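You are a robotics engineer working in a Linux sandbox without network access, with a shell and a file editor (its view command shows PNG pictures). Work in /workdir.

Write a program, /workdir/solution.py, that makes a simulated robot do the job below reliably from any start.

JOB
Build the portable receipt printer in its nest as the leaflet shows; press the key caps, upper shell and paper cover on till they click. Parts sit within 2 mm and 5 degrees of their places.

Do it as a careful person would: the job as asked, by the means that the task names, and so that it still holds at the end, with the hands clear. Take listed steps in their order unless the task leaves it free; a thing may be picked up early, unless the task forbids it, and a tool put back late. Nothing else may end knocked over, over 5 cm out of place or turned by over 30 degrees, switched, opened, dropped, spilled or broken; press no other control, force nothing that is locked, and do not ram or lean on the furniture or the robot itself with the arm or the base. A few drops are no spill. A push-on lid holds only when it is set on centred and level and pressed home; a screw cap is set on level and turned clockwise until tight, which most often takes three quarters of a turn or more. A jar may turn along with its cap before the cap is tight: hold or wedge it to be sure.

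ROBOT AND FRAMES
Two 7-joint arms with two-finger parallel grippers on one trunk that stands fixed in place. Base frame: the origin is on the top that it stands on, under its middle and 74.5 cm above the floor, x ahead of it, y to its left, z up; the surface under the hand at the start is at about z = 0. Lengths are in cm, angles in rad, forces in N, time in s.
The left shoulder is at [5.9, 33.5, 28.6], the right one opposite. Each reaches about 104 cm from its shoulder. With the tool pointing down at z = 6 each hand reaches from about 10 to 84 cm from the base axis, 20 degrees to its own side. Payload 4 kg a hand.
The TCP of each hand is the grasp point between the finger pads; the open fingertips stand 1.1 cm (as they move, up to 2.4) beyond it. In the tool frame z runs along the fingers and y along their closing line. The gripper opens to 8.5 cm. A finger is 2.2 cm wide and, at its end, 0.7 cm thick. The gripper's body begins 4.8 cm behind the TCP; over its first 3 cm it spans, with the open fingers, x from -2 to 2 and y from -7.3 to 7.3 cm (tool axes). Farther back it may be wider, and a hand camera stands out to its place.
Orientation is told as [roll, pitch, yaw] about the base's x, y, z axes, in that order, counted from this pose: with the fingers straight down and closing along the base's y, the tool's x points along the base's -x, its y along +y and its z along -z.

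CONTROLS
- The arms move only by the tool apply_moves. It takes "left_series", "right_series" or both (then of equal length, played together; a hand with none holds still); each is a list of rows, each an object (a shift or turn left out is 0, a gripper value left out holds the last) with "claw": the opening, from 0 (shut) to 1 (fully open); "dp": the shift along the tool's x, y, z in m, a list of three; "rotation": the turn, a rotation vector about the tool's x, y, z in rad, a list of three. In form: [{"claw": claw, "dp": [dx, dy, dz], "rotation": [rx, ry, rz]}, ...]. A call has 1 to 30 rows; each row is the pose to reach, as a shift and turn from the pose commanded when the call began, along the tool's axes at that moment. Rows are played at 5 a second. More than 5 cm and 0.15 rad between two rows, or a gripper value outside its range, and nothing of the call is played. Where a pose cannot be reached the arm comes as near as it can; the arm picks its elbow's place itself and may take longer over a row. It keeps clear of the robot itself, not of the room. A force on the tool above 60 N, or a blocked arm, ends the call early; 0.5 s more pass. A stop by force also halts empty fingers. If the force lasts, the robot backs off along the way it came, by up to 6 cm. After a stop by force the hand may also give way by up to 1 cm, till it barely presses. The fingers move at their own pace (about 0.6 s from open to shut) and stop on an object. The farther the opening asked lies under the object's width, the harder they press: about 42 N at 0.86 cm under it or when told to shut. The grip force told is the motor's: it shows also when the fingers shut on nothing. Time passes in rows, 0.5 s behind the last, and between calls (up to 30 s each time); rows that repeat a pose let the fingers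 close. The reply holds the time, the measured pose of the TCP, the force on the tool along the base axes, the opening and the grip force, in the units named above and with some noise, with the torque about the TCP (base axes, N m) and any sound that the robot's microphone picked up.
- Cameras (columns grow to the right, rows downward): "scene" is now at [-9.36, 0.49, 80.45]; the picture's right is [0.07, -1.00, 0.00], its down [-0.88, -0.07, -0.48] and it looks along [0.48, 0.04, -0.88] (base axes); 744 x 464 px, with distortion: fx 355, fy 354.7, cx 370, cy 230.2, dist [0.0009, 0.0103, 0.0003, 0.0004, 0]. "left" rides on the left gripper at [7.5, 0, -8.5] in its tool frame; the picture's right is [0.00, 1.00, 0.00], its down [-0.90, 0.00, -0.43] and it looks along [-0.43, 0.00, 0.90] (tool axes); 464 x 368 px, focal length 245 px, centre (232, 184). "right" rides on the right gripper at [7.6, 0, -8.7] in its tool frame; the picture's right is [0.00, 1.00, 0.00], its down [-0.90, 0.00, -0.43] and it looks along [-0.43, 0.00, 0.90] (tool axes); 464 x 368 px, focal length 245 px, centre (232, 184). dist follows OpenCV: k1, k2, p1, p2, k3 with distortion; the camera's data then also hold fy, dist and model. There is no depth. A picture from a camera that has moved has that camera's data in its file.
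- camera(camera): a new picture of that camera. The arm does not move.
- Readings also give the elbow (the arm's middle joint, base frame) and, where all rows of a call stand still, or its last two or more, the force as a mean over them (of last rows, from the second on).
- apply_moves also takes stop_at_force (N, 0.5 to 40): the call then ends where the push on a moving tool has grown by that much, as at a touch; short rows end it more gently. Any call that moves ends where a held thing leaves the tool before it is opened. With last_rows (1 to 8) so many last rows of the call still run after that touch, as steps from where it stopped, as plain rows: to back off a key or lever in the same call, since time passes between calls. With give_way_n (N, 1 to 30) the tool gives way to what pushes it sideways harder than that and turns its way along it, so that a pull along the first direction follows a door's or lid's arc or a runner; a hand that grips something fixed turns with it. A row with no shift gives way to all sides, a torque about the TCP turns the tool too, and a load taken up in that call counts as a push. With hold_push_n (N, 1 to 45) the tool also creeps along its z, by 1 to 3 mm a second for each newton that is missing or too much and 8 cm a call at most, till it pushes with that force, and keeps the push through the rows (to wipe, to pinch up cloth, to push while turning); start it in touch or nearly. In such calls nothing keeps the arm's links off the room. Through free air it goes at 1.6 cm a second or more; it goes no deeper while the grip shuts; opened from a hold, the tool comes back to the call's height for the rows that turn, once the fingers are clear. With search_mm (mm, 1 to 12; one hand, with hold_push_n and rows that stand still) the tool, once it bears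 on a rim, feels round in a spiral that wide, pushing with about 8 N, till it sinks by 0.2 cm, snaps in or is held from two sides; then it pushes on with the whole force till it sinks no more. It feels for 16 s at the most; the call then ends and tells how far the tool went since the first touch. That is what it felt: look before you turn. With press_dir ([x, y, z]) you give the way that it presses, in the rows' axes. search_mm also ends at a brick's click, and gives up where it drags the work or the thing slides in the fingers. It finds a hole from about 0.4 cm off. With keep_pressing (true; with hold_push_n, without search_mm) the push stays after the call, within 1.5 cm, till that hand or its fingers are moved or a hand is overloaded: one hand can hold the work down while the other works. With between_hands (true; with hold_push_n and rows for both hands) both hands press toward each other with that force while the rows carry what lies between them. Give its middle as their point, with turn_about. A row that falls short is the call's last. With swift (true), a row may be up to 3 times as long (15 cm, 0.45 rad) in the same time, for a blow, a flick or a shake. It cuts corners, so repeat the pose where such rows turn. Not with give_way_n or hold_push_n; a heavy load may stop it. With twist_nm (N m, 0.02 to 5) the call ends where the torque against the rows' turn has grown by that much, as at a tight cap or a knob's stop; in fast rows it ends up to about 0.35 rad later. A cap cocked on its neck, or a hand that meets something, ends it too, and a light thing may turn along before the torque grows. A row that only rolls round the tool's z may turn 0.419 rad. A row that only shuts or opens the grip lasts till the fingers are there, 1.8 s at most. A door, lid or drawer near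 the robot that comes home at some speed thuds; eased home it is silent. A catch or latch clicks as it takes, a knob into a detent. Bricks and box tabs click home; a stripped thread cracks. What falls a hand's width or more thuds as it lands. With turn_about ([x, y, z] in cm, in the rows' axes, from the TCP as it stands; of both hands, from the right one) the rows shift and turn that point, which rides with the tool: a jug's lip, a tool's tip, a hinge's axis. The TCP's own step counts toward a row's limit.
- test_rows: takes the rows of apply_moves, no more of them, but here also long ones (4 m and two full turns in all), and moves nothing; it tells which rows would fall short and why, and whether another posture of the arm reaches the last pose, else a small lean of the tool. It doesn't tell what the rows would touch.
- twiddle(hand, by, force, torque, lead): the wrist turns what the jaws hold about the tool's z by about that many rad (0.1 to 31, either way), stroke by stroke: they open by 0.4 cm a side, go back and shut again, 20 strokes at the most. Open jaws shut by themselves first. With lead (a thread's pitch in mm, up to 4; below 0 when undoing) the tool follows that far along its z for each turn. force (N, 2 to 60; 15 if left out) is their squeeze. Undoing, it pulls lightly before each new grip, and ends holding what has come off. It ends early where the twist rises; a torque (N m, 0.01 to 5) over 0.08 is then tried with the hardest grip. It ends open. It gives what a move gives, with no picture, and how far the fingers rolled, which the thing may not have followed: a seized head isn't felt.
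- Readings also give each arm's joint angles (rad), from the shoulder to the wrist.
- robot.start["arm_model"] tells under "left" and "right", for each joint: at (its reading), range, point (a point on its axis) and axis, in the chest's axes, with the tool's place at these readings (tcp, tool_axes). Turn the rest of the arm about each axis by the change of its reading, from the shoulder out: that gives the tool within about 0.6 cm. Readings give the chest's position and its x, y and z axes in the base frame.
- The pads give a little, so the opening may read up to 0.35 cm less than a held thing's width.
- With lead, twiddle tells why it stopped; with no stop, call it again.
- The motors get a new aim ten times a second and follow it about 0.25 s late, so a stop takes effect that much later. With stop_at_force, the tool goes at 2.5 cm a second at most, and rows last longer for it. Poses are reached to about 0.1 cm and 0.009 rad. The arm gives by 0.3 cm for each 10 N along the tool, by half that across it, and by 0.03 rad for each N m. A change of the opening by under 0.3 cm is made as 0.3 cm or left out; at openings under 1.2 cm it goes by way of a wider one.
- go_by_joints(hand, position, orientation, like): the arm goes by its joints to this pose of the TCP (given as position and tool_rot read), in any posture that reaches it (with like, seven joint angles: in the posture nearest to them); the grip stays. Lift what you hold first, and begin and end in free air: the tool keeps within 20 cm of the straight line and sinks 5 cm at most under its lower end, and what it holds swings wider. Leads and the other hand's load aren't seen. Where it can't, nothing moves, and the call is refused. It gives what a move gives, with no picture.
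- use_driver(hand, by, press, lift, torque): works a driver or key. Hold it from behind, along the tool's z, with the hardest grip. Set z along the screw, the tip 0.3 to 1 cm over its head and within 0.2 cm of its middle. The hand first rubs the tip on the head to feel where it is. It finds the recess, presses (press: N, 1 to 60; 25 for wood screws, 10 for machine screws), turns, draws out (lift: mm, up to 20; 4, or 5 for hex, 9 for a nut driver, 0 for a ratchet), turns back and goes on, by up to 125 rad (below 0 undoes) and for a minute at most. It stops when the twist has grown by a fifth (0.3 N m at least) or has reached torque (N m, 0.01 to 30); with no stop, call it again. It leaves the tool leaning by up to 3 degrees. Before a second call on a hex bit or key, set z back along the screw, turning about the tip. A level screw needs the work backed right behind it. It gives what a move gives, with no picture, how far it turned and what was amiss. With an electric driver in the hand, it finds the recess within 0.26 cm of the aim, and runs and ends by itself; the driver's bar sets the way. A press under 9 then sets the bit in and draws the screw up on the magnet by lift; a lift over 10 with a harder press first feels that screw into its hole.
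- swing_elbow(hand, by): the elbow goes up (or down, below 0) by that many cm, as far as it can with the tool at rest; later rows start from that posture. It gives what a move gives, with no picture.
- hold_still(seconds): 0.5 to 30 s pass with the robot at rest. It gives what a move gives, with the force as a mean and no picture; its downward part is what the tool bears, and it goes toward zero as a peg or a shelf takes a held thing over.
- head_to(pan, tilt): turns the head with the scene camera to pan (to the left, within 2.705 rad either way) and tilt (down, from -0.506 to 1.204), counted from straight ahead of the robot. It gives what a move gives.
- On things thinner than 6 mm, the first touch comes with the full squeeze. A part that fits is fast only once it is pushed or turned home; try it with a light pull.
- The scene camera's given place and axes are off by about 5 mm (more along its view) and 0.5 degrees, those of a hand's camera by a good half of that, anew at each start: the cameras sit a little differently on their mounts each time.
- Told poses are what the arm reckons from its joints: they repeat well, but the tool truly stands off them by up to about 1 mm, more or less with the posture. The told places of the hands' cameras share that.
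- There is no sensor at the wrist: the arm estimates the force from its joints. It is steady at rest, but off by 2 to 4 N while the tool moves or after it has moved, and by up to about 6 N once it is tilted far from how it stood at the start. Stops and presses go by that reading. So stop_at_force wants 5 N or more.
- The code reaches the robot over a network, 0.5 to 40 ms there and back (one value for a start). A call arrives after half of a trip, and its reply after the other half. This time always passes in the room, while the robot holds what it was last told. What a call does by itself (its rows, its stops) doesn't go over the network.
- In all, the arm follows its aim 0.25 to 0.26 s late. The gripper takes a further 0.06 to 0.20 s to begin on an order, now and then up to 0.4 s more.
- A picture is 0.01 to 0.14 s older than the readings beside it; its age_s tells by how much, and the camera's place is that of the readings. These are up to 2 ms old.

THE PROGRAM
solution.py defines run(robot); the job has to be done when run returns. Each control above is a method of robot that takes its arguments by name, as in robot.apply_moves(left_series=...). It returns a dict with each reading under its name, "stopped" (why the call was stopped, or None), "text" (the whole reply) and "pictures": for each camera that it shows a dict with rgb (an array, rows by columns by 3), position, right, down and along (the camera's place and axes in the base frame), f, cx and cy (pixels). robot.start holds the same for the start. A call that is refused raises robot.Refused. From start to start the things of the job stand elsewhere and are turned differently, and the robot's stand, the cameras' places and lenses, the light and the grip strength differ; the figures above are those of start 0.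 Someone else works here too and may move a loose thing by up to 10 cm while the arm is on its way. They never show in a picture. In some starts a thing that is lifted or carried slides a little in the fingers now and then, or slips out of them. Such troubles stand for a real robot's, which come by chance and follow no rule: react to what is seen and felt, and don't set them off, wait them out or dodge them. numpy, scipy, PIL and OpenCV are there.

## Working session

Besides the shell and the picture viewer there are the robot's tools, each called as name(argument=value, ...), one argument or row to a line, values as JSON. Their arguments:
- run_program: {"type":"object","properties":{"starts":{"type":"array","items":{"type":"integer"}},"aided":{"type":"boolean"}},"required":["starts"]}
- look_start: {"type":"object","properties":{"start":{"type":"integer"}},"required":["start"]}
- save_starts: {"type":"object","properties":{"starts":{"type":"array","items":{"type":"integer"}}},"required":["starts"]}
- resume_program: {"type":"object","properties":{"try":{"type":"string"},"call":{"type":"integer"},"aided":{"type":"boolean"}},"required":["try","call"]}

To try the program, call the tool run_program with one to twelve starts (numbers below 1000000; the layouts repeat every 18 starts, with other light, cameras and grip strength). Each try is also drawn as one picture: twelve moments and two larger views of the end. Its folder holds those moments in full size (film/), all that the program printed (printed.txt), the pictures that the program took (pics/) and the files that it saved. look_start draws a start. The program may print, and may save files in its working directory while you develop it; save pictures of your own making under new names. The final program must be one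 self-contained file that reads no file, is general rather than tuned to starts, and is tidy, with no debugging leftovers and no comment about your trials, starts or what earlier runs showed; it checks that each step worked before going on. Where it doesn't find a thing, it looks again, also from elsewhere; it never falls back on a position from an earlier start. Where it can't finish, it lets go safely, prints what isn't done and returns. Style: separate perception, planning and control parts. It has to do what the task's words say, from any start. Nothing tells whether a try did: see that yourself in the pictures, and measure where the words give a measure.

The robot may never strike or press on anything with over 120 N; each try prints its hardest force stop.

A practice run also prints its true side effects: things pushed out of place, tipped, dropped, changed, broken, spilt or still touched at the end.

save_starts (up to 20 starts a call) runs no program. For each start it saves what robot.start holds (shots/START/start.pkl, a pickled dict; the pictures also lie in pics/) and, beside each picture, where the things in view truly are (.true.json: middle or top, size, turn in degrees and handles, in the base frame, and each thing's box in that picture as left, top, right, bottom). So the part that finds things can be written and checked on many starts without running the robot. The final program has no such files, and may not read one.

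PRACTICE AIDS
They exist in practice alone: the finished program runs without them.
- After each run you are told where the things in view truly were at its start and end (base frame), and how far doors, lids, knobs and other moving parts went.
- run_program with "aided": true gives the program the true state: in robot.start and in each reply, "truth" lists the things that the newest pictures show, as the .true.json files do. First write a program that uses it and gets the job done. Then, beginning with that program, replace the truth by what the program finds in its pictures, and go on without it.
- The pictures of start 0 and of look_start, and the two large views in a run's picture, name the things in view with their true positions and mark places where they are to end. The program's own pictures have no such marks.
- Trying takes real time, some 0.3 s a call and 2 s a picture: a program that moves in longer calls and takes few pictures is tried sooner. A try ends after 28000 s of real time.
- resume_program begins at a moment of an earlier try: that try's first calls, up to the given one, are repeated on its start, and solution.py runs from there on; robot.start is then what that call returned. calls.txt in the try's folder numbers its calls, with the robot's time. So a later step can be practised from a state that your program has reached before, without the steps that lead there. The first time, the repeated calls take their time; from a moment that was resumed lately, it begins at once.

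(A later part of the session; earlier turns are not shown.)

```bash
cd /workdir; cat src/c_see.py
```

```text
# ======================================================================== perception

class View:
    """A picture with its camera. `hidden` marks the pixels that the robot itself covers."""

    def __init__(self, picture, camera=None):
        self.rgb = picture["rgb"].astype(np.float32)
        self.camera = told_camera(picture) if camera is None else camera
        self.focal = np.array([picture["f"], picture.get("fy", picture["f"])], float)
        self.centre = np.array([picture["cx"], picture["cy"]], float)
        if "dist" in picture:
            matrix = np.array([[self.focal[0], 0, self.centre[0]], [0, self.focal[1], self.centre[1]], [0, 0, 1]])
            self.rgb = cv2.undistort(self.rgb, matrix, np.array(picture["dist"], float))
        self.hidden = (self.rgb.max(2) == 0).astype(np.uint8)
        self.balanced, self.known_slopes = self.rgb / 128, {}

    @property
    def eye(self):
        return self.camera[:3, 3]

    def depth(self, points):
        return (points - self.eye) @ self.camera[:3, 2]

    def project(self, points):
        local = (points - self.eye) @ self.camera[:3, :3]
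        return local[..., :2] / np.maximum(local[..., 2:], 0.1) * self.focal + self.centre

    def rays(self, pixels):
        flat = (pixels - self.centre) / self.focal
        return np.concatenate([flat, np.ones_like(flat[..., :1])], -1) @ self.camera[:3, :3].T

    def on_level(self, pixels, z):
        rays = self.rays(np.asarray(pixels, float))
        return self.eye + rays * (z - self.eye[2]) / np.minimum(rays[..., 2:], -0.05)

    def shows(self, pixels):
        return sample(1 - self.hidden, pixels, cv2.INTER_NEAREST, cv2.BORDER_CONSTANT) > 0

    def share(self, shape, pose):
        """How much of a thing is in the picture."""
        return self.shows(self.project(placed(pose, shape.middle + np.r_[CORNERS, CORNERS / 2] * shape.half))).mean()

    def is_bare(self, point, radius):
        """Whether the picture shows nothing but the bench top around a point."""
        ring = np.array([[np.cos(a), np.sin(a), 0] for a in np.arange(12) * PI / 6])
        pixels = self.project(point + radius * np.concatenate([ring, 0.65 * ring, 0.3 * ring]))
        return self.shows(pixels).all() and likeness(tone(sample(self.balanced, pixels)), width=1.0).min() > 0.35

    def paint_hull(self, mask, points):
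        points = points[self.depth(points) > 1.0]
        if len(points) > 2:
            cv2.fillConvexPoly(mask, cv2.convexHull(np.round(self.project(points)).astype(np.int32)), 1)

    def outlines(self, bodies):
        """A mask of the pixels that the (shape, pose) pairs cover."""
        mask = np.zeros_like(self.hidden)
        for shape, pose in bodies:
            self.paint_hull(mask, placed(pose, shape.corners))
        return mask

    def hide_fingers(self, tool, opening):
        for centre, half in zip(*hand_boxes(opening, whole=False)):
            self.paint_hull(self.hidden, placed(tool, centre + CORNERS * (half + 0.04)))

    def hide_spheres(self, spheres):
        around = unit(np.array(list(product((-1, 0, 1), repeat=3)), float))
        for sphere in spheres:
            self.paint_hull(self.hidden, sphere[:3] + sphere[3] * around)

    def balance(self, middle, reach):
        """Expresses the colours as multiples of the bench top's, which prevails within `reach` of `middle`."""
        logs = np.log(cv2.resize(self.rgb, None, fx=0.25, fy=0.25, interpolation=cv2.INTER_AREA) + 4)
        pixels = 4 * pixel_grid((0, 0), logs.shape[1::-1], 1) + 1.5
        near = np.linalg.norm(self.on_level(pixels, 0)[..., :2] - middle[:2], axis=-1) < reach
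        near = self.shows(pixels) & (near | (near.sum() < 200))
        plain = near & (np.ptp(logs, axis=-1) < 0.4) & (logs.mean(-1) > np.percentile(logs[near].mean(-1), 90) - 0.7)
        level = np.median(logs[plain if plain.any() else near], axis=0)
        for blur in (60, 60, 25, 12, 12):
            weight = (near * likeness(tone(np.exp(logs - level)), width=0.45) ** 2)[..., None].astype(np.float32)
            sums = cv2.GaussianBlur(np.concatenate([weight * logs, weight], -1), (0, 0), blur)
            level = (sums[..., :3] + 0.01 * level) / (sums[..., 3:] + 0.01)
        self.balanced = self.rgb / cv2.resize(np.exp(level) - 4, self.rgb.shape[1::-1])

    def slopes(self, spread):
        """For each tone and 16 directions: how clearly it rises that way within `spread` pixels, from 0 to 255."""
        if spread not in self.known_slopes:
            tones = cv2.GaussianBlur(tone(self.balanced), (0, 0), 0.7)
            du, dv = (cv2.Sobel(tones, -1, 1 - k, k) / 8 for k in (0, 1))
            size = np.hypot(du, dv) + 1e-6
            disc = cv2.getStructuringElement(cv2.MORPH_ELLIPSE, (2 * spread + 1,) * 2)
            clear = 255 * size ** 2 / (size ** 2 + 0.06)
            maps = (clear * cv2.pow(np.maximum((du * np.cos(way) + dv * np.sin(way)) / size, 0), 6)
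                    for way in np.arange(16, dtype=np.float32) * PI / 8)
            self.known_slopes[spread] = np.array([cv2.dilate(m.astype(np.uint8), disc) for m in maps])
        return self.known_slopes[spread]


def told_camera(picture):
    camera = np.eye(4)
    camera[:3, :3] = Rotation.from_matrix(np.array([picture[k] for k in ("right", "down", "along")]).T).as_matrix()
    camera[:3, 3] = picture["position"]
    return camera


def pixel_grid(low, high, step):
    return np.stack(np.meshgrid(np.arange(low[0], high[0], step), np.arange(low[1], high[1], step)), -1).astype(float)


def sample(image, pixels, how=cv2.INTER_LINEAR, border=cv2.BORDER_REPLICATE):
    flat = np.clip(pixels, -1e4, 1e4).astype(np.float32).reshape(-1, 2)
    rows = np.concatenate([flat, np.zeros((1024 - len(flat) % 1024, 2), np.float32)]).reshape(-1, 1024, 2)
    values = cv2.remap(image, rows, None, how, borderMode=border)
    return values.reshape(-1, *image.shape[2:])[:len(flat)].reshape(pixels.shape[:-1] + image.shape[2:])


def tone(colours):
    """Brightness and two hue measures, 0 for the bench top and scaled so that 1 is a clear difference."""
    r, g, b = np.moveaxis(np.log(0.87 * np.maximum(colours, 0) + 0.13), -1, 0)
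    return np.stack([(r + g + b) / 3 / 0.22, (r - g) / 0.11, ((r + g) / 2 - b) / 0.13], -1).astype(np.float32)


def likeness(seen, wanted=np.zeros(3), width=0.8):
    """Near 1 where the tones agree. The stronger a colour, the more it varies with the light."""
    return 1 / (1 + ((seen - wanted) ** 2).sum(-1) / (2 * width ** 2 + 0.25 * (wanted ** 2).sum(-1))) ** 2


def looks_like(seen, colours, shape):
    """The likeness of tones to a thing's colours, under any sheen that its surface may have."""
    return np.max([likeness(seen, tone((colours ** 2 + sheen) ** 0.5)) for sheen in shape.sheens], axis=0)


def first_hit(centres, halves, rounds, origin, rays):
    """For each ray: the distance to the first solid that it meets, that solid, and the normal there."""
    start = (origin - centres) / halves
    step = np.where(np.abs(rays) < 1e-9, 1e-9, rays)[:, None] / halves
    near, far = (-np.sign(step) - start) / step, (np.sign(step) - start) / step
    a, b, c = (step ** 2 * rounds).sum(-1) + 1e-12, (start * step * rounds).sum(-1), (start ** 2 * rounds).sum(-1) - 1
    root = np.sqrt(np.maximum(b * b - a * c, 0))
    near = np.where(rounds, ((-b - root) / a)[..., None], near)
    far = np.where(rounds, ((-b + root) / a)[..., None], far)
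    distance = np.where((near.max(-1) < far.min(-1)) & (near.max(-1) > 0), near.max(-1), np.inf)
    solid = len(centres) - 1 - np.argmin(distance[:, ::-1], 1)
    ray = np.arange(len(rays))
    distance, near = distance[ray, solid], near[ray, solid]
    spot = start[solid] + step[ray, solid] * np.minimum(distance, 1e4)[:, None]
    return distance, solid, unit(spot * (near == near.max(-1, keepdims=True)))


def render(bodies, eye, rays):
    """The colour and the distance that each ray should show, given (shape, pose) pairs on the bench."""
    colour, distance = np.ones((len(rays), 3)), np.full(len(rays), np.inf)
    ground = eye + rays * eye[2] / np.maximum(-rays[:, 2:], 0.05)
    for shape, pose in bodies:
        if pose[2, 3] < 1.5 and not (shape.clear or shape.lean):
            outside = np.maximum(np.abs(placed(inverse(pose), ground) - shape.middle) - shape.half, 0)[:, :2]
            shadow = np.exp(-2 * np.linalg.norm(outside, axis=1) / shape.top) * shape.radius / (shape.radius + 1)
            colour *= 1 - 0.45 * shadow[:, None]
    for shape, pose in sorted(bodies, key=lambda body: body[0].clear):
        offset = placed(pose, shape.middle) - eye
        which = np.flatnonzero(np.linalg.norm(np.cross(unit(rays), offset), axis=1) < np.linalg.norm(shape.half) + 0.1)
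        if not len(which):
            continue
        hit, solid, normal = first_hit(shape.centres, shape.halves, shape.round, placed(inverse(pose), eye),
                                       rays[which] @ pose[:3, :3])
        front = hit < distance[which]
        which, paint = which[front], shape.colours[solid[front]]
        if shape.clear:
            colour[which] = paint * (0.35 + 0.65 * colour[which])
        else:
            upward = normal[front, 2] if shape.lean else normal[front] @ pose[2, :3]
            colour[which] = paint * (0.48 + 0.52 * np.maximum(upward, 0) ** 0.6)[:, None]
        distance[which] = hit[front]
    return colour, distance


def edge_pieces(shape, eye):
    """Short runs of five points along the shape's edges, seen from `eye` in its own frame, with each run's inset."""
    runs, insets = [], []
    along = np.linspace(0.1, 0.9, 5)
    length = max(0.9, shape.radius / 8)

    def line(a, b, trim, inset=0.0):
        span = np.linalg.norm(b - a) - 2 * trim
        count = max(1, round(span / length))
        for k in range(count if span > 0.15 else 0):
            runs.append(a + np.outer(trim + span * (k + along) / count, unit(b - a)))
            insets.append(inset * np.ones(3))

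    for solid in (s for s in shape.solids if s.traced):
        centre, half, axes = np.array(solid.centre), np.array(solid.half), np.eye(3)
        if solid.axis < 0:
            for k, side, end in product((0, 1), (-1, 1), (1, -1) if half[2] > 0.1 else (1,)):
                out, up = side * axes[1 - k], end * axes[2]
                middle = centre + (out + up) * half
                normal = unit(np.cross(axes[k], middle - eye))
                normal *= np.sign(normal @ (out + up))
                outline = min(normal @ out, normal @ up) > 0
                if outline or solid.fillet < 0.15:
                    inset = solid.fillet * (normal @ (out + up) - 1) * normal if outline else 0.0
                    line(middle - axes[k] * half, middle + axes[k] * half, min(0.55, 0.12 * half[k] + solid.fillet), inset)
        else:
            axis, (a, b) = axes[solid.axis], np.delete(axes, solid.axis, 0)
            radius, count = half @ a, 12 if half @ a > 0.5 else 6
            for end, k in product((1, -1) if half @ axis > 0.1 else (1,), range(count)):
                angle = (k + along) * 2 * PI / count
                runs.append(centre + end * axis * half + radius * (np.outer(np.cos(angle), a) + np.outer(np.sin(angle), b)))
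                insets.append(np.zeros(3))
            sight = eye - centre - axis * ((eye - centre) @ axis)
            sine = min(1.0, radius / np.linalg.norm(sight))
            for side in (-1, 1):
                middle = centre + radius * (sine * unit(sight) + side * np.sqrt(1 - sine ** 2) * np.cross(axis, unit(sight)))
                line(middle - axis * half, middle + axis * half, 0.2)
    return np.array(runs), np.array(insets)


def visible_edges(view, shape, pose, others):
    """The edge pieces that the camera should see: their points, their normals in the picture, the colours on both sides."""
    runs, insets = edge_pieces(shape, placed(inverse(pose), view.eye))
    points = placed(pose, runs)
    pixels = view.project(points)
    normals = unit(np.gradient(pixels, axis=1)) @ [[0, 1], [-1, 0]]
    probes = pixels[:, 2, None] + normals[:, 2, None] * np.array([-0.6, 0.6])[:, None]
    colour, distance = render([(shape, pose), *others], view.eye, view.rays(probes.reshape(-1, 2)))
    keep = np.linalg.norm(colour[1::2] - colour[::2], axis=1) > 0.2
    keep &= distance.reshape(-1, 2).min(1) > 0.975 * view.depth(points[:, 2])
    return placed(pose, runs - insets[:, None])[keep], normals[keep], colour.reshape(-1, 2, 3)[keep]


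# ---- rough search: compare the colours and edges that a thing should show with the picture

class Likeness:
    """Compares a picture with how a thing would look at poses near a guess."""

    def __init__(self, view, shape, guess):
        self.view, self.shape = view, shape
        self.pixel = max(view.depth(placed(guess, shape.middle)) / view.focal[0], 0.03)
        self.blur = max(0.3, shape.radius / 30 / self.pixel)
        self.tones = tone(cv2.GaussianBlur(view.balanced, (0, 0), self.blur))

    def colour_scores(self, pose, shifts=np.zeros((1, 3))):
        """For each shift of the pose: near 1 where the picture has the thing's colours, and they end where they should."""
        view, shape = self.view, self.shape
        half = shape.half + np.clip(0.22 * shape.radius, 0.55, 2.0) * np.array([1, 1, 0.3])
        corners = view.project(placed(pose, shape.middle + CORNERS * half)).clip(-500, 1200)
        low, high = corners.min(0), corners.max(0) + 1
        step = np.sqrt(np.prod(high - low) / 450)
        grid = pixel_grid(low, high, step)
        rays = view.rays(grid.reshape(-1, 2))
        around = first_hit(shape.middle[None], half[None], np.zeros((1, 3), bool), placed(inverse(pose), view.eye),
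                           rays @ pose[:3, :3])[0]
        colours, distance = render([(shape, pose)], view.eye, rays)
        colours = cv2.GaussianBlur(colours.reshape(*grid.shape[:2], 3), (0, 0), np.hypot(self.blur, 0.7) / step).reshape(-1, 3)
        near = np.isfinite(around)
        colours, on = colours[near], np.isfinite(distance)[near]
        if on.sum() < 5 or on.all():
            return np.zeros(len(shifts))
        pixels = view.project(view.eye + rays[near] * np.where(on, distance[near], around[near])[:, None] + shifts[:, None])
        seen, shown, tones = sample(self.tones, pixels), view.shows(pixels), tone(colours)
        gain = (looks_like(seen[:, on], colours[on], shape) - likeness(seen[:, on])) * shown[:, on]
        inside = gain.sum(1) / np.maximum(shown[:, on].sum(1), 0.7 * on.sum()) / (1.05 - likeness(tones[on]).mean())
        spill = likeness(seen[:, ~on], np.median(tones[on], 0)) - likeness(seen[:, ~on], tones[~on])
        return np.maximum(inside, 0) * np.where(shown[:, ~on], 0.55 - 0.55 * spill, 0.6).mean(1)

    def edge_scores(self, pose, shifts, slopes):
        """For each shift of the pose: the share of the thing's edges at which the picture changes the right way."""
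        points, normals, colours = visible_edges(self.view, self.shape, pose, ())
        rise = tone(colours[:, 1]) - tone(colours[:, 0])
        channel = np.abs(rise * [1, 0.8, 0.8]).argmax(1)
        uphill = normals[:, 2] * np.sign(np.take_along_axis(rise, channel[:, None], 1))
        way = np.round(np.arctan2(uphill[:, 1], uphill[:, 0]) * 8 / PI).astype(int) % 16
        pixels = self.view.project(points[:, 2] + shifts[:, None])
        u, v = np.moveaxis(np.round(pixels).clip(0, np.array(slopes.shape[2:0:-1]) - 1).astype(int), -1, 0)
        shown = self.view.shows(pixels)
        return (slopes[way, v, u, channel] * shown).sum(1) / 255 / (np.maximum(shown.sum(1), 0.7 * len(way)) + 1)

    def best(self, guess, reach, step, yaws):
        """For each of the turns: the best score within reach of the guess, and its pose."""
        offsets = np.arange(-np.ceil(reach / step), np.ceil(reach / step) + 1) * step
        shifts = np.array([(x, y, 0) for x in offsets for y in offsets])
        slopes, finds = self.view.slopes(int(0.7 * step / self.pixel + 0.5)), []
        for yaw in yaws:
            pose = self.shape.lying(*guess[:2, 3], heading(guess) + yaw, guess[2, 3])
            scores = np.sqrt(self.colour_scores(pose, shifts)) * self.edge_scores(pose, shifts, slopes)
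            finds.append((float(scores.max()), shifted(pose, shifts[scores.argmax()])))
        return finds


def matches(view, shape, guess, reach, swing, count=1):
    """The poses near the guess (within `reach` and `swing`) that look most like the picture, with their scores."""
    compare = Likeness(view, shape, guess)
    step, turn = max(reach / 6, shape.radius / 9), PI / 12
    swing = min(swing, PI / shape.fold) if shape.fold else 0.0
    yaws = np.arange(-round(swing / turn), round(swing / turn) + (swing < PI / max(shape.fold, 1))) * turn
    rough = compare.best(guess, reach, step, yaws)
    peaks = [find for k, find in enumerate(rough) if find[0] >= max(rough[k - 1][0], rough[(k + 1) % len(rough)][0])]
    finer = np.array([0, -0.5, 0.5, -0.25, 0.25])[:5 if swing else 1] * turn
    finds = [max(compare.best(pose, step, step / 3, finer), key=first) for _, pose in sorted(peaks, key=first)[::-1][:count]]
    return sorted(finds, key=first, reverse=True)


def main_colours(shape):
    """The colours that make up most of the thing as seen from above, and their mean."""
    targets = pixel_grid(-shape.half, shape.half, shape.radius / 15).reshape(-1, 2)
    colours, distance = render([(shape, shape.lying(0, 0, 0))], np.array([0, 0, 100.0]), np.c_[targets / 100, -np.ones(len(targets))])
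    colours = colours[np.isfinite(distance)]
    kinds, counts = np.unique(colours.round(1), axis=0, return_counts=True)
    return [colours.mean(0), *kinds[counts > 0.15 * len(colours)]]


def likely_places(view, shape, middle, reach, taken, count):
    """Points of the bench, within reach of the middle, around which the picture has the thing's colours."""
    scale, span = max(0.22, shape.radius / 10), reach + 2 * shape.radius
    flat = pixel_grid(middle - span, middle + span, scale)
    points = np.dstack([flat, np.full(flat.shape[:2], shape.rests[0] + shape.middle[2])])
    pixels = view.project(points)
    seen = sample(tone(view.balanced), pixels)
    alike = np.max([looks_like(seen, colour, shape) for colour in main_colours(shape)], axis=0)
    gain = (np.maximum(alike - likeness(seen), 0) * view.shows(pixels) * (1 - 0.7 * sample(taken, pixels))).astype(np.float32)
    blur = 0.42 * shape.radius / scale
    blobs = cv2.GaussianBlur(gain, (0, 0), blur) - cv2.GaussianBlur(gain, (0, 0), 2.2 * blur)
    # A blob curves both ways; the ridge that a long edge makes does not.
    uu, vv, uv = (cv2.Sobel(blobs, -1, *orders, ksize=5) for orders in ((2, 0), (0, 2), (1, 1)))
    blobs *= np.clip(6 * (uu * vv - uv ** 2) / ((uu + vv) ** 2 + 1e-9), 0, 1) * (np.linalg.norm(flat - middle[:2], axis=-1) < reach)
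    peaks = (blobs == cv2.dilate(blobs, np.ones((9, 9), np.uint8))) & (blobs > 0.015)
    return points[peaks][np.argsort(-blobs[peaks])][:count]


def search(view, shape, middle, reach, others=(), count=3):
    """Looks for a thing within reach of a point; gives (score, pose) pairs, the best first."""
    taken, finds = view.outlines(others), []
    for point in likely_places(view, shape, middle, reach, taken, count):
        doubt = 0.5 * sample(taken, view.project(point[None]))[0]
        found = matches(view, shape, shape.lying(*point[:2], 0), 0.3 * shape.radius + 0.6, PI, 3 if shape.fold == 1 else 2)
        finds += [(score * (1 - doubt), pose) for score, pose in found]
        if shape.radius > 3 and max(finds, key=first)[0] > 0.45:
            break
    return sorted(finds, key=first, reverse=True)


# ---- fine fit: move the model till its edges lie on those in the picture

class Edges:
    """How strongly the picture shows each visible edge piece of some things, at offsets from where it should be."""

    def __init__(self, view, bodies, others, span):
        pieces = [visible_edges(view, *body, [*bodies[:k], *bodies[k + 1:], *others]) for k, body in enumerate(bodies)]
        points, normals, colours = map(np.concatenate, zip(*pieces))
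        keep = view.shows(view.project(points)[:, :, None] + normals[:, :, None] * np.array([-2.5, 2.5])[:, None]).all((1, 2))
        points, normals = points[keep], normals[keep]
        self.points, self.count = points[:, 2], len(points)
        self.offsets = np.arange(-span, span + 0.01, 0.25)
        across_edge = np.arange(-span - 1, span + 1.01, 0.25)
        profiles = sample(view.balanced, view.project(points)[:, :, None] + normals[:, :, None] * across_edge[:, None],
                          cv2.INTER_CUBIC).mean(1)
        self.response = np.einsum("nkc,nc->nk", profiles[:, 8:] - profiles[:, :-8], unit(colours[keep, 1] - colours[keep, 0]))
        # Pixels across the edge for each cm that the piece moves.
        self.slopes = np.stack([((view.project(self.points + 1e-3 * axis) - view.project(self.points)) * normals[:, 2]).sum(1)
                                for axis in np.eye(3)], 1) / 1e-3

    def jacobian(self, frame):
        """Pixels across each edge for a twist of the thing along the axes of `frame`."""
        return np.c_[self.slopes @ frame[:3, :3], np.cross(self.points - frame[:3, 3], self.slopes) @ frame[:3, :3]]

    def support(self, moves):
        """The mean edge strength for each row of offsets."""
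        index = np.clip(np.round((moves - self.offsets[0]) * 4).astype(int), 0, len(self.offsets) - 1)
        strength = self.response / np.maximum(self.response.max(1, keepdims=True), 0.12)
        return np.maximum(strength, -0.2)[np.arange(self.count), index].mean(-1)

    def peaks(self):
        """The offset of the edge nearest to each piece, and whether there is one."""
        r = self.response
        tops = (r[:, 1:-1] >= r[:, :-2]) & (r[:, 1:-1] > r[:, 2:])
        merit = tops * r[:, 1:-1] * np.exp(-0.5 * (self.offsets[1:-1] / (0.6 * self.offsets[-1])) ** 2)
        n, k = np.arange(self.count), merit.argmax(1) + 1
        bend = np.minimum(r[n, k - 1] - 2 * r[n, k] + r[n, k + 1], -1e-6)
        return self.offsets[k] + 0.125 * np.clip((r[n, k - 1] - r[n, k + 1]) / bend, -1, 1), merit.max(1) > 0.04


def robust_step(jacobian, offsets, so_far, sigma):
    """The change that moves the edges by their offsets, ignoring strays, with a prior on the whole change."""
    step = np.zeros(len(sigma))
    for scale in (2.0, 1.2, 0.8, 0.6, 0.5, 0.5):
        weight = 1 / (1 + ((offsets - jacobian @ step) / scale) ** 2) ** 2 / 0.4 ** 2
        step = np.linalg.solve(jacobian.T @ (jacobian * weight[:, None]) + np.diag(sigma ** -2.0),
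                               jacobian.T @ (weight * offsets) - so_far / sigma ** 2)
    return step


Fit = namedtuple("Fit", "pose quality count")
ON_BENCH = np.array([0.4, 0.4, 0.02, 0.002, 0.002, 0.05])


def fit(view, shape, guess, others=(), sigma=ON_BENCH, frame=None, riders=()):
    """Fits the edges of a thing and of the riders that move with it.

    `sigma` tells how far it may be off along the axes of `frame`, or else along level axes at its middle.
    """
    frame = pose_at(*placed(guess, shape.middle)) if frame is None else frame
    sigma = sigma * [1, 1, 1, 1, 1, max(1, 3 / shape.radius) if shape.fold else 1e-3]

    def moved(twist):
        return [(body, twisted(frame, twist) @ inverse(frame) @ pose) for body, pose in [(shape, guess), *riders]]

    edges = Edges(view, moved(np.zeros(6)), others, 12)
    if edges.count < 4:
        return Fit(guess, 0.0, edges.count)
    jacobian = edges.jacobian(frame)
    _, sizes, directions = np.linalg.svd(jacobian * sigma / np.sqrt(edges.count), full_matrices=False)
    grids = [np.linspace(-1.6, 1.6, 2 * int(min(10, 3.2 * size)) + 1) * (3.2 * size >= 1) for size in sizes[:3]]
    trials = np.array(list(product(*grids))) @ directions[:3]
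    twist = sigma * trials[np.argmax(edges.support(trials * sigma @ jacobian.T) - 0.01 * (trials ** 2).sum(1))]
    for span in (3, 2, 2, 2):
        edges = Edges(view, moved(twist), others, span)
        if edges.count < 4:
            return Fit(guess, 0.0, edges.count)
        offsets, found = edges.peaks()
        jacobian = edges.jacobian(twisted(frame, twist))
        step = robust_step(jacobian[found], offsets[found], twist, sigma)
        twist = twist + step
    agree = found & (np.abs(offsets - jacobian @ step) < 0.8)
    return Fit(moved(twist)[0][1], agree.sum() / (edges.count + 4), edges.count)


def offset(shape, a, b):
    """How far a thing's middle moves, and how far it turns, between two poses."""
    return np.linalg.norm(placed(a, shape.middle) - placed(b, shape.middle)), np.linalg.norm(twist_between(a, b)[3:])


def best_fit(view, shape, finds, others=(), sigma=ON_BENCH):
    """Fits the likeliest of the rough finds, at each height that the thing may lie at, and keeps the best."""
    fits = [Fit(np.eye(4), 0.0, 0)]
    for score, pose in [find for find in finds if find[0] > 0.6 * finds[0][0]][:4]:
        top = placed(pose, [0, 0, shape.top])
        for rest in shape.rests if pose[2, 3] in shape.rests else [pose[2, 3]]:
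            found = fit(view, shape, shifted(pose, (view.eye - top) / (view.eye - top)[2] * (rest - pose[2, 3])), others, sigma)
            score = Likeness(view, shape, found.pose).colour_scores(found.pose)[0]
            fits.append(found._replace(quality=found.quality * min(1.0, 0.6 + score) * (score > 0.05)))
    return max(fits, key=lambda found: found.quality)


def calibrate(views, shape, guess, others):
    """How a hand camera truly sits (a twist from its told pose) and where the thing lies, from several views of it."""
    sigma = np.array([0.4, 0.4, 0.4, 0.01, 0.01, 0.01, 2.0, 2.0, 1e-3, 1e-4, 1e-4, 0.2])
    told = [view.camera for view in views]
    loose = np.array([0.35, 0.35, 0.35, 0.008, 0.008, 0.03])
    guess = best_fit(views[0], shape, matches(views[0], shape, guess, 2.5, PI, 3), others, loose).pose
    guess = shape.lying(*guess[:2, 3], heading(guess), min(shape.rests, key=lambda rest: abs(rest - guess[2, 3])))
    seen = [best_fit(view, shape, matches(view, shape, guess, 1.5, 0.2), others, loose).pose for view in views]
    state = np.zeros(12)
    for spell in range(4):
        rows, offsets, count = [], [], 0
        pose = twisted(guess, state[6:])
        for view, camera, own in zip(views, told, seen):
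            view.camera = twisted(camera, state[:6])
            edges = Edges(view, [(shape, pose if spell else own)], others, 2.5)
            offset, found = edges.peaks()
            if not spell:
                offset = offset + edges.jacobian(pose) @ twist_between(pose, own)
            rows.append(np.c_[-edges.jacobian(view.camera), edges.jacobian(pose)][found])
            offsets.append(offset[found])
            count += edges.count
        rows, offsets = np.concatenate(rows), np.concatenate(offsets)
        if spell:
            step = robust_step(rows, offsets, state, sigma)
        else:
            step = np.linalg.solve(rows.T @ rows + np.diag(sigma ** -2.0), rows.T @ offsets)
        state = state + step
    return state[:6], Fit(twisted(guess, state[6:]), np.sum(np.abs(offsets - rows @ step) < 0.8) / (count + 2), count)


# ---- the whole bench, from the head camera

SEARCH_ORDER = ("nest", "leaflet", "yellow bin", "black bin", "upper shell", "lower shell", "board", "battery", "roll",
                "printer module", "cradle", "cover", "red cap", "green cap", "display", "jack")


def leaflet_pose(view, nest):
    """The leaflet leans on the wall behind the nest. It is hardly brighter than the wall, so only its edges count."""
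    shape = SHAPES["leaflet"]
    guess = nest @ shape.lying(0, 21.5, 0)
    shifts = np.array([nest[:3, :2] @ offset for offset in pixel_grid((-15, -4), (15.1, 4.1), 0.5).reshape(-1, 2)])
    scores = Likeness(view, shape, guess).edge_scores(guess, shifts, view.slopes(2))
    return shifted(guess, shifts[np.argmax(scores - 0.003 * np.linalg.norm(shifts, axis=1))])


def sightings(view, name, things):
    """The places where the head camera's picture may show a thing, the likeliest first, as (score, pose) pairs."""
    shape = SHAPES[name]
    others = [(SHAPES[n], pose) for n, pose in things.items() if n not in (name, "board rest")]
    if name == "nest":
        rough = search(view, shape, np.zeros(3), 80, others, 4)
    elif name == "leaflet":
        return [(1.0, leaflet_pose(view, things["nest"]))]
    else:
        rough = search(view, shape, things["nest"][:3, 3], 70 if name in TALL else 52, others, 3 if shape.radius > 3 else 8)
    finds = []
    for score, pose in rough:
        if score > 0.12 and all(np.linalg.norm(pose[:3, 3] - other[:3, 3]) > shape.radius for _, other in finds):
            finds.append((score, pose))
    if finds and shape.radius > 5:
        finds[0] = finds[0][0], fit(view, shape, finds[0][1], others, 2 * ON_BENCH).pose
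    return finds
```

```bash
cd /workdir; cat src/d_plan.py
```

```text
# ======================================================================== planning

UPPER_ARM, FOREARM, WRIST_TO_TCP = 42.1, 31.5, 31.0
CRUISE = 6.6            # the fingers and what they hold travel at least this high

# How a part is taken: the tool's pose in the part's frame, the opening to come with, where the tool takes it
# and where it puts it. `goal` is the part's pose there; `final` tells whether that is its seat.
Plan = namedtuple("Plan", "cost side grip hold opening pick goal final")
# A part in the hand, with its pose in the tool frame.
Load = namedtuple("Load", "name pose grip")


def box_gap(boxes, pose, shape, place):
    """The least gap between boxes that stand at `pose` and a thing at `place`."""
    centres, halves = boxes
    relative = inverse(pose) @ place
    turn = relative[:3, :3] if shape.fold else np.eye(3)
    offsets = placed(relative, shape.centres)[None] - centres[:, None]
    own = np.abs(offsets) - halves[:, None] - (shape.halves @ np.abs(turn).T)[None]
    other = np.abs(offsets @ turn) - shape.halves[None] - (halves @ np.abs(turn))[:, None]
    return np.maximum(own.max(-1), other.max(-1)).min()


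def thing_gap(name, pose, other, place):
    return box_gap((SHAPES[name].centres, SHAPES[name].halves), pose, SHAPES[other], place)


def sphere_gaps(spheres, shape, place):
    """For each set of spheres (rows of x, y, z, radius), the least gap to a thing."""
    outside = np.abs(placed(inverse(place), spheres[..., :3])[..., None, :] - shape.centres) - shape.halves
    return (np.linalg.norm(np.maximum(outside, 0), axis=-1) - spheres[..., 3:]).min((-1, -2))


def mutual_gaps(spheres, others):
    distances = np.linalg.norm(spheres[..., None, :3] - others[:, :3], axis=-1)
    return (distances - spheres[..., 3:] - others[:, 3]).min((-1, -2))


def beads(a, b, radius, count):
    """Spheres along the line from a to b."""
    centres = np.moveaxis(np.linspace(np.asarray(a, float), np.asarray(b, float), count), 0, -2)
    return np.concatenate([centres, np.full(centres.shape[:-1] + (1,), radius)], -1)


TRUNK = np.concatenate([beads((-10, 0, 1), (0, 0, 2.5), 4.8, 3), beads((-9, 0, 8.5), (4.8, 0, 9.5), 3.0, 7),
                        beads((-1.5, 0, 12), (-15, 0, 62), 2.3, 20)])


def hand_spheres(opening, load=None):
    """Spheres round the hand, in the tool frame, and round its load."""
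    w = opening / 2
    spheres = [(-1, 0, -11, 4.6), (0, 0, -17, 4.6), (0, 0, -24, 4.4), (7.4, 0, -10.5, 3.8)]
    for s in (-1, 1):
        spheres += [(0, s * (w + 0.5), 0.8, 1.6), (0, s * (w + 1.3), -2.4, 2.5), (0, s * (3.6 + 0.22 * w), -6.6, 3.1),
                    (6.3, s * 2.2, -15.4, 3.4)]
    if load:
        shape = SHAPES[load.name]
        radius = max(shape.half[2], 0.4 * shape.half[:2].max())
        for corner in CORNERS[::2]:
            spheres.append((*placed(load.pose, shape.middle + corner * np.maximum(shape.half - 0.7 * radius, 0)), radius))
    return np.array(spheres, float)


class Limb:
    """An arm's geometry with its elbow up.

    A polar pose holds the wrist's bearing and distance from the arm's foot, the TCP's height, the tool's yaw
    from that bearing (its winding, which can't pass through 0 or a full turn), and its pitch and roll.
    """

    def __init__(self, start, side):
        points = np.array(start["arm_model"][side]["point"]) @ np.array(start["chest axes"]) + start["chest position"]
        self.shoulder = np.r_[points[0, :2], points[1, 2]]
        self.column = np.concatenate([beads(self.shoulder * [1, 1, 0], self.shoulder, 4.8, 9), [[*self.shoulder, 6.0]]])

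    def polar(self, tool):
        x, y, _ = tool[:3, 3] - WRIST_TO_TCP * tool[:3, 2] - self.shoulder
        roll, pitch, yaw = Rotation.from_matrix((tool @ FINGERS_DOWN)[:3, :3]).as_euler("xyz")
        return np.array([np.arctan2(y, x), np.hypot(x, y), tool[2, 3], (yaw - np.arctan2(y, x)) % (2 * PI), pitch, roll])

    def tools(self, polar):
        bearing, distance, height, winding, pitch, roll = np.atleast_2d(polar).T
        tools = np.tile(np.eye(4), (len(bearing), 1, 1))
        tools[:, :3, :3] = Rotation.from_euler("xyz", np.c_[roll, pitch, bearing + winding]).as_matrix() @ FINGERS_DOWN[:3, :3]
        wrist = self.shoulder[:2] + distance[:, None] * np.c_[np.cos(bearing), np.sin(bearing)]
        tools[:, :3, 3] = np.c_[wrist + WRIST_TO_TCP * tools[:, :2, 2], height]
        return tools

    def spans(self, tools):
        return tools[..., :3, 3] - WRIST_TO_TCP * tools[..., :3, 2] - self.shoulder

    def slack(self, tools):
        """How far the wrist is from the nearest and the farthest that it can be from the shoulder."""
        length = np.linalg.norm(self.spans(tools), axis=-1)
        return np.minimum(length - 24.6, 72.3 - length)

    def elbows(self, tools):
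        span = self.spans(tools)
        length = np.linalg.norm(span, axis=-1, keepdims=True)
        along = np.minimum((UPPER_ARM ** 2 - FOREARM ** 2 + length ** 2) / (2 * length), UPPER_ARM)
        upward = unit([0, 0, 1] - unit(span) * unit(span)[..., 2:])
        return self.shoulder + unit(span) * along + upward * np.sqrt(UPPER_ARM ** 2 - along ** 2)

    def lean(self, tools):
        """How far the elbow is ahead of the shoulder. With the upper arm upright, the joints may wind up."""
        return ((self.elbows(tools) - self.shoulder)[..., :2] * unit(self.spans(tools)[..., :2])).sum(-1)

    def spheres(self, tools, hand, elbow=None):
        """Spheres round the hand and the moving links, for each of the tool's poses."""
        span, elbow = self.spans(tools), self.elbows(tools) if elbow is None else elbow
        centres = np.einsum("...ij,kj->...ki", tools[..., :3, :3], hand[:, :3]) + tools[..., None, :3, 3]
        radii = np.broadcast_to(hand[:, 3:], centres.shape[:-1] + (1,))
        return np.concatenate([np.concatenate([centres, radii], -1), beads(self.shoulder + span, elbow, 5.0, 7),
                               beads(elbow, 0.85 * self.shoulder + 0.15 * np.asarray(elbow), 5.6, 7)], -2)

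    def rows(self, corners):
        """Tool poses along the polar corners, each within a row's length of the one before."""
        dense = np.concatenate([np.linspace(a, b, 120) for a, b in zip(corners, corners[1:])])
        tools = self.tools(dense)
        shifts = np.linalg.norm(np.diff(tools[:, :3, 3], axis=0), axis=1)
        turns = Rotation.from_matrix(tools[:-1, :3, :3].transpose(0, 2, 1) @ tools[1:, :3, :3]).magnitude()
        way = np.r_[0, np.cumsum(np.maximum(shifts / 4.6, turns / 0.135) + 1e-9)]
        marks = np.linspace(0, way[-1], int(way[-1]) + 2)[1:]
        return self.tools(np.stack([np.interp(marks, way, column) for column in dense.T], 1))


class Planner:
    """Chooses grips, places and ways that are clear of the things on the bench and of the robot."""

    def __init__(self, start, things):
        self.things = things
        self.limbs = {side: Limb(start, side) for side in SIDES}

    # ---- clearance

    def room_gaps(self, spheres):
        gaps = np.full(spheres.shape[:-2], 50.0)
        for name in set(TALL) & set(self.things):
            gaps = np.minimum(gaps, sphere_gaps(spheres, SHAPES[name], self.things[name]))
        return np.minimum(gaps, self.wall_gaps(spheres))

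    def wall_gaps(self, spheres):
        if "leaflet" not in self.things:
            return np.full(spheres.shape[:-2], 50.0)
        leaflet = self.things["leaflet"]
        return sphere_gaps(spheres, WALL, pose_at(*leaflet[:2, 3], yaw=heading(leaflet)))

    def body_gaps(self, side, spheres, other_arm=None):
        body = [TRUNK, self.limbs[other_side(side)].column] + ([] if other_arm is None else [other_arm])
        return np.minimum(mutual_gaps(spheres, np.concatenate(body)), mutual_gaps(spheres[..., :-14, :], self.limbs[side].column))

    def bench_gap(self, boxes, pose, skip, reach=16.0):
        """The least gap between boxes at `pose` and the things on the bench, but for the one to skip."""
        gaps = [box_gap(boxes, pose, SHAPES[name], place) for name, place in self.things.items() if name != skip
                and np.linalg.norm((placed(place, SHAPES[name].middle) - pose[:3, 3])[:2]) < reach + SHAPES[name].radius]
        return min(gaps, default=10.0)

    def strain(self, side, tool, opening):
        """What it costs an arm to work at this pose and above it; infinite where it can't."""
        limb = self.limbs[side]
        tools = np.array([tool, raised(tool, CRUISE)])
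        slack = limb.slack(tools).min()
        bearing, _, _, winding, _, _ = limb.polar(tool)
        if slack < 0 or abs(bearing) > 2.9:
            return np.inf
        spheres = limb.spheres(tools, hand_spheres(opening))
        body, wall = self.body_gaps(side, spheres).min(), self.wall_gaps(spheres).min()
        if body < 0 or wall < 0.5:
            return np.inf
        return (shortfall(slack, 3, 1.5) + shortfall(body, 4, 3) + shortfall(wall, 10, 2)
                + shortfall(PI - abs(winding - PI), 0.45, 4) + 0.008 * np.linalg.norm(limb.spans(tool)))

    # ---- grips

    def holds(self, name, tilts=(0.0,)):
        """The part's grips, each with its cost and the tool's pose in the part's frame."""
        shape = SHAPES[name]
        for (rank, grip), flip, tilt in product(enumerate(shape.grips), (0, PI)[:1 + (shape.fold == 1)], tilts):
            tip = pose_at(grip.x, grip.y, grip.tip, grip.direction - PI / 2 + flip, tilt)
            if tilt:
                tip[2, 3] = max(grip.tip - 0.4, 0.1) + 1.1 * abs(np.sin(tilt)) if grip.tip > 0 else grip.tip
            yield 0.5 * rank + 5 * abs(tilt), grip, tip @ FINGERS_DOWN @ pose_at(z=-fingertip(grip.width))

    def stands(self, name, pose, side, grip, hold, spares, least=0.2):
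        """Where the tool can hold a part that lies at `pose`: (cost, the part's pose, opening), the cheapest first."""
        found = []
        for turn in SHAPES[name].turns:
            tool = pose @ turn @ hold
            if tool[2, 3] - fingertip(grip.width) < 0.04:
                continue
            strain = self.strain(side, tool, grip.width)
            for spare in spares if np.isfinite(strain) else ():
                opening = min(grip.width + spare, FULL_OPENING)
                gap = self.bench_gap(hand_boxes(opening), tool, name)
                if gap > least:
                    found.append((strain + shortfall(gap, 0.9, 2.5) + 0.6 * (spares[0] - spare), pose @ turn, opening))
        return sorted(found, key=first)

    def seat_of(self, name):
        seat = SHAPES[name].seat
        return raised(self.things[seat.host] @ seat.pose, seat.slide)

    def picks(self, name, pose, side, grip, hold):
        """Where the tool can take a part. Inside the printer the fingers have little room."""
        found = self.stands(name, pose, side, grip, hold, (1.8, 1.0))
        if not found and np.linalg.norm(pose[:2, 3] - self.things["nest"][:2, 3]) < 7:
            return self.stands(name, pose, side, grip, hold, (0.6,), -0.2)
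        return found

    def swing(self, side, tool, other_tool):
        return abs(self.limbs[side].polar(tool)[3] - self.limbs[side].polar(other_tool)[3])

    def direct(self, name, pose):
        """Plans that take the part from `pose` straight to its seat."""
        plans = []
        for side, (cost, grip, hold) in product(SIDES, self.holds(name)):
            picks = self.picks(name, pose, side, grip, hold) if grip.fitting else []
            puts = self.stands(name, self.seat_of(name), side, grip, hold, (0.5,), -0.1) if picks else []
            for (pick_cost, part, opening), (put_cost, goal, _) in product(picks[:12], puts[:8]):
                total = cost + pick_cost + put_cost + 0.15 * self.swing(side, part @ hold, goal @ hold)
                plans.append(Plan(total, side, grip, hold, opening, part @ hold, goal, True))
        return plans

    def free_spots(self, name, is_bare):
        """Places on the bare bench with room for the part and the fingers, the nearest to the nest first."""
        nest, radius = self.things["nest"][:3, 3], SHAPES[name].radius
        points = np.c_[pixel_grid((-42, -42), (43, 43), 3).reshape(-1, 2) + nest[:2], np.zeros(29 ** 2)]
        spheres = np.c_[points, np.full(len(points), radius)][:, None]
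        gaps = np.min([sphere_gaps(spheres, SHAPES[n], pose) for n, pose in self.things.items() if n != name]
                      + [mutual_gaps(spheres, np.concatenate([TRUNK, *(limb.column for limb in self.limbs.values())])) - 5,
                         self.room_gaps(spheres + [0, 0, 0, 6])], axis=0)
        nearest = np.min([np.linalg.norm(points - limb.shoulder * [1, 1, 0], axis=1) for limb in self.limbs.values()], axis=0)
        spots = []
        for k in np.argsort(shortfall(gaps, 5, 60) + np.linalg.norm(points - nest, axis=1) + 20 * (nearest < 27)):
            if gaps[k] > 1.5 and all(np.linalg.norm(points[k] - spot) > 6 for spot in spots) and is_bare(points[k], radius + 1):
                spots.append(points[k])
        return spots[:10]

    def stops(self, name, is_bare, due):
        """Poses for a part on the bench, each with its cost. One that is due must be able to go on to its seat."""
        shape = SHAPES[name]
        for rank, spot in enumerate(self.free_spots(name, is_bare)):
            for yaw in np.arange(0, 2 * PI / shape.fold, PI / 4) if shape.fold else [0.0]:
                pose = shape.lying(*spot[:2], yaw, 0.0)
                onward = min((plan.cost for plan in self.direct(name, pose)), default=np.inf) if due else 0.0
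                if np.isfinite(onward):
                    yield onward + 0.2 * rank, pose

    def via_bench(self, name, picks, is_bare, due):
        """Completes plans that end with the part in the hand: it is set down at a handy place. The cheapest first."""
        plans = []
        for onward, stop in self.stops(name, is_bare, due) if picks else ():
            for plan in picks:
                for put_cost, goal, _ in self.stands(name, stop, plan.side, plan.grip, plan.hold, (1.0,))[:2]:
                    swing = self.swing(plan.side, plan.pick, goal @ plan.hold)
                    plans.append(plan._replace(cost=plan.cost + put_cost + onward + 0.15 * swing, goal=goal))
            if len(plans) > 24 * len(picks):
                break
        return sorted(plans, key=first)

    def staged(self, name, is_bare, due):
        """Plans that take the part by any grip, if need be with the tool tilted, and set it down at a handier place."""
        picks = [Plan(cost + stand[0], side, grip, hold, stand[2], stand[1] @ hold, None, False)
                 for side, (cost, grip, hold) in product(SIDES, self.holds(name, (0.0, 0.25, -0.25, 0.5, -0.5)))
                 for stand in self.picks(name, self.things[name], side, grip, hold)[:4]]
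        return self.via_bench(name, sorted(picks, key=first)[:8], is_bare, due)

    def neighbours(self, name, loose):
        """The loose parts with their gaps to this one or to its seat, the closest first."""
        gaps = [(min(thing_gap(name, pose, other, self.things[other]) for pose in (self.things[name], self.seat_of(name))), other)
                for other in loose if other != name]
        return sorted(gaps)

    # ---- viewpoints

    def viewpoints(self, side, point, height, winding):
        """Tool poses from which the hand's camera sees a point of the bench, with their costs; best near `winding`."""
        found = []
        for yaw, offset in product(np.arange(12) * PI / 6, (0.0, -6.0, 4.0, -10.0)):
            tool = pose_at(*point[:2], height, yaw) @ FINGERS_DOWN @ pose_at(x=offset)
            limb = self.limbs[side]
            room = self.room_gaps(limb.spheres(tool, hand_spheres(FULL_OPENING)))
            cost = (self.strain(side, tool, FULL_OPENING) + shortfall(room, 6, 6) + shortfall(limb.lean(tool), 9, 4)
                    + 0.25 * abs(offset) + abs(limb.polar(tool)[3] - winding))
            if np.isfinite(cost) and room > 1.5:
                found.append((cost, tool))
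        return sorted(found, key=first)

    def sweep(self, point):
        """Points all over the work area, the nearest to the given one first."""
        points = np.c_[pixel_grid((-45, -45), (46, 46), 15).reshape(-1, 2), np.zeros(49)]
        points = placed(self.things["nest"], points[np.linalg.norm(points, axis=1) < 51])
        points = points[self.room_gaps(np.c_[points, np.ones(len(points))][:, None]) > 2]
        return points[np.argsort(np.linalg.norm(points - point, axis=1))]

    # ---- ways

    def ways(self, side, start, goal, hand, floor, other_arm):
        """Clear ways between two polar poses, as tool poses, with the TCP above `floor` between them; simplest first."""
        limb = self.limbs[side]

        def margins(tools):
            spheres = limb.spheres(tools, hand)
            return np.array([limb.slack(tools), limb.lean(tools) - 7, self.body_gaps(side, spheres, other_arm) - 3.0,
                             self.room_gaps(spheres) - 2.0])

        allowed = np.minimum(margins(limb.tools([start, goal])).min(1) - 0.3, 0)
        choices = product((0, 5, 11, 20, 30), (None, 29, 23, 36, 48, 58), (None, start[3], goal[3], PI, PI / 2, 1.5 * PI))
        for lift, distance, winding in sorted(choices, key=lambda c: c[0] / 8 + (c[1] is not None) + 1.2 * (c[2] is not None)):
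            ends = np.array([start, goal])
            ends[:, 2] = np.maximum(ends[:, 2], floor + lift)
            middle = ends.copy()
            if distance is not None:
                middle[:, 1], middle[:, 2] = distance, ends[:, 2].max()
            if winding is not None:
                middle[:, 3] = winding
            tools = limb.rows([start, ends[0], middle[0], middle[1], ends[1], goal])
            if (margins(tools).min(1) >= allowed).all():
                yield tools

    def parking(self, side, now, busy):
        """Polar poses for an idle arm that are clear of the room and of the `busy` spheres, the handiest first."""
        limb = self.limbs[side]
        bearings = np.arange(-0.6, 2.8, 0.3) * np.sign(limb.shoulder[1])
        polar = np.array([(bearing, distance, height, np.clip(now[3], 1.0, 2 * PI - 1.0), 0, 0)
                          for bearing, (distance, height) in product(bearings, ((32, 13), (25, 10.5), (40, 24)))])
        spheres = limb.spheres(limb.tools(polar), hand_spheres(FULL_OPENING))
        gaps = np.minimum(self.room_gaps(spheres) - 2, self.body_gaps(side, spheres))
        costs = shortfall(mutual_gaps(spheres, busy), 16, 20) + shortfall(gaps, 8, 8) + 0.7 * np.abs(polar[:, 0] - now[0])
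        return [polar[k] for k in np.argsort(costs) if gaps[k] > 2]


def other_side(side):
    return SIDES[1 - SIDES.index(side)]


def shortfall(value, wanted, weight):
    """A cost that grows from 0 to `weight` as the value falls from what is wanted to 0."""
    return weight * np.maximum(1 - value / wanted, 0) ** 2
```

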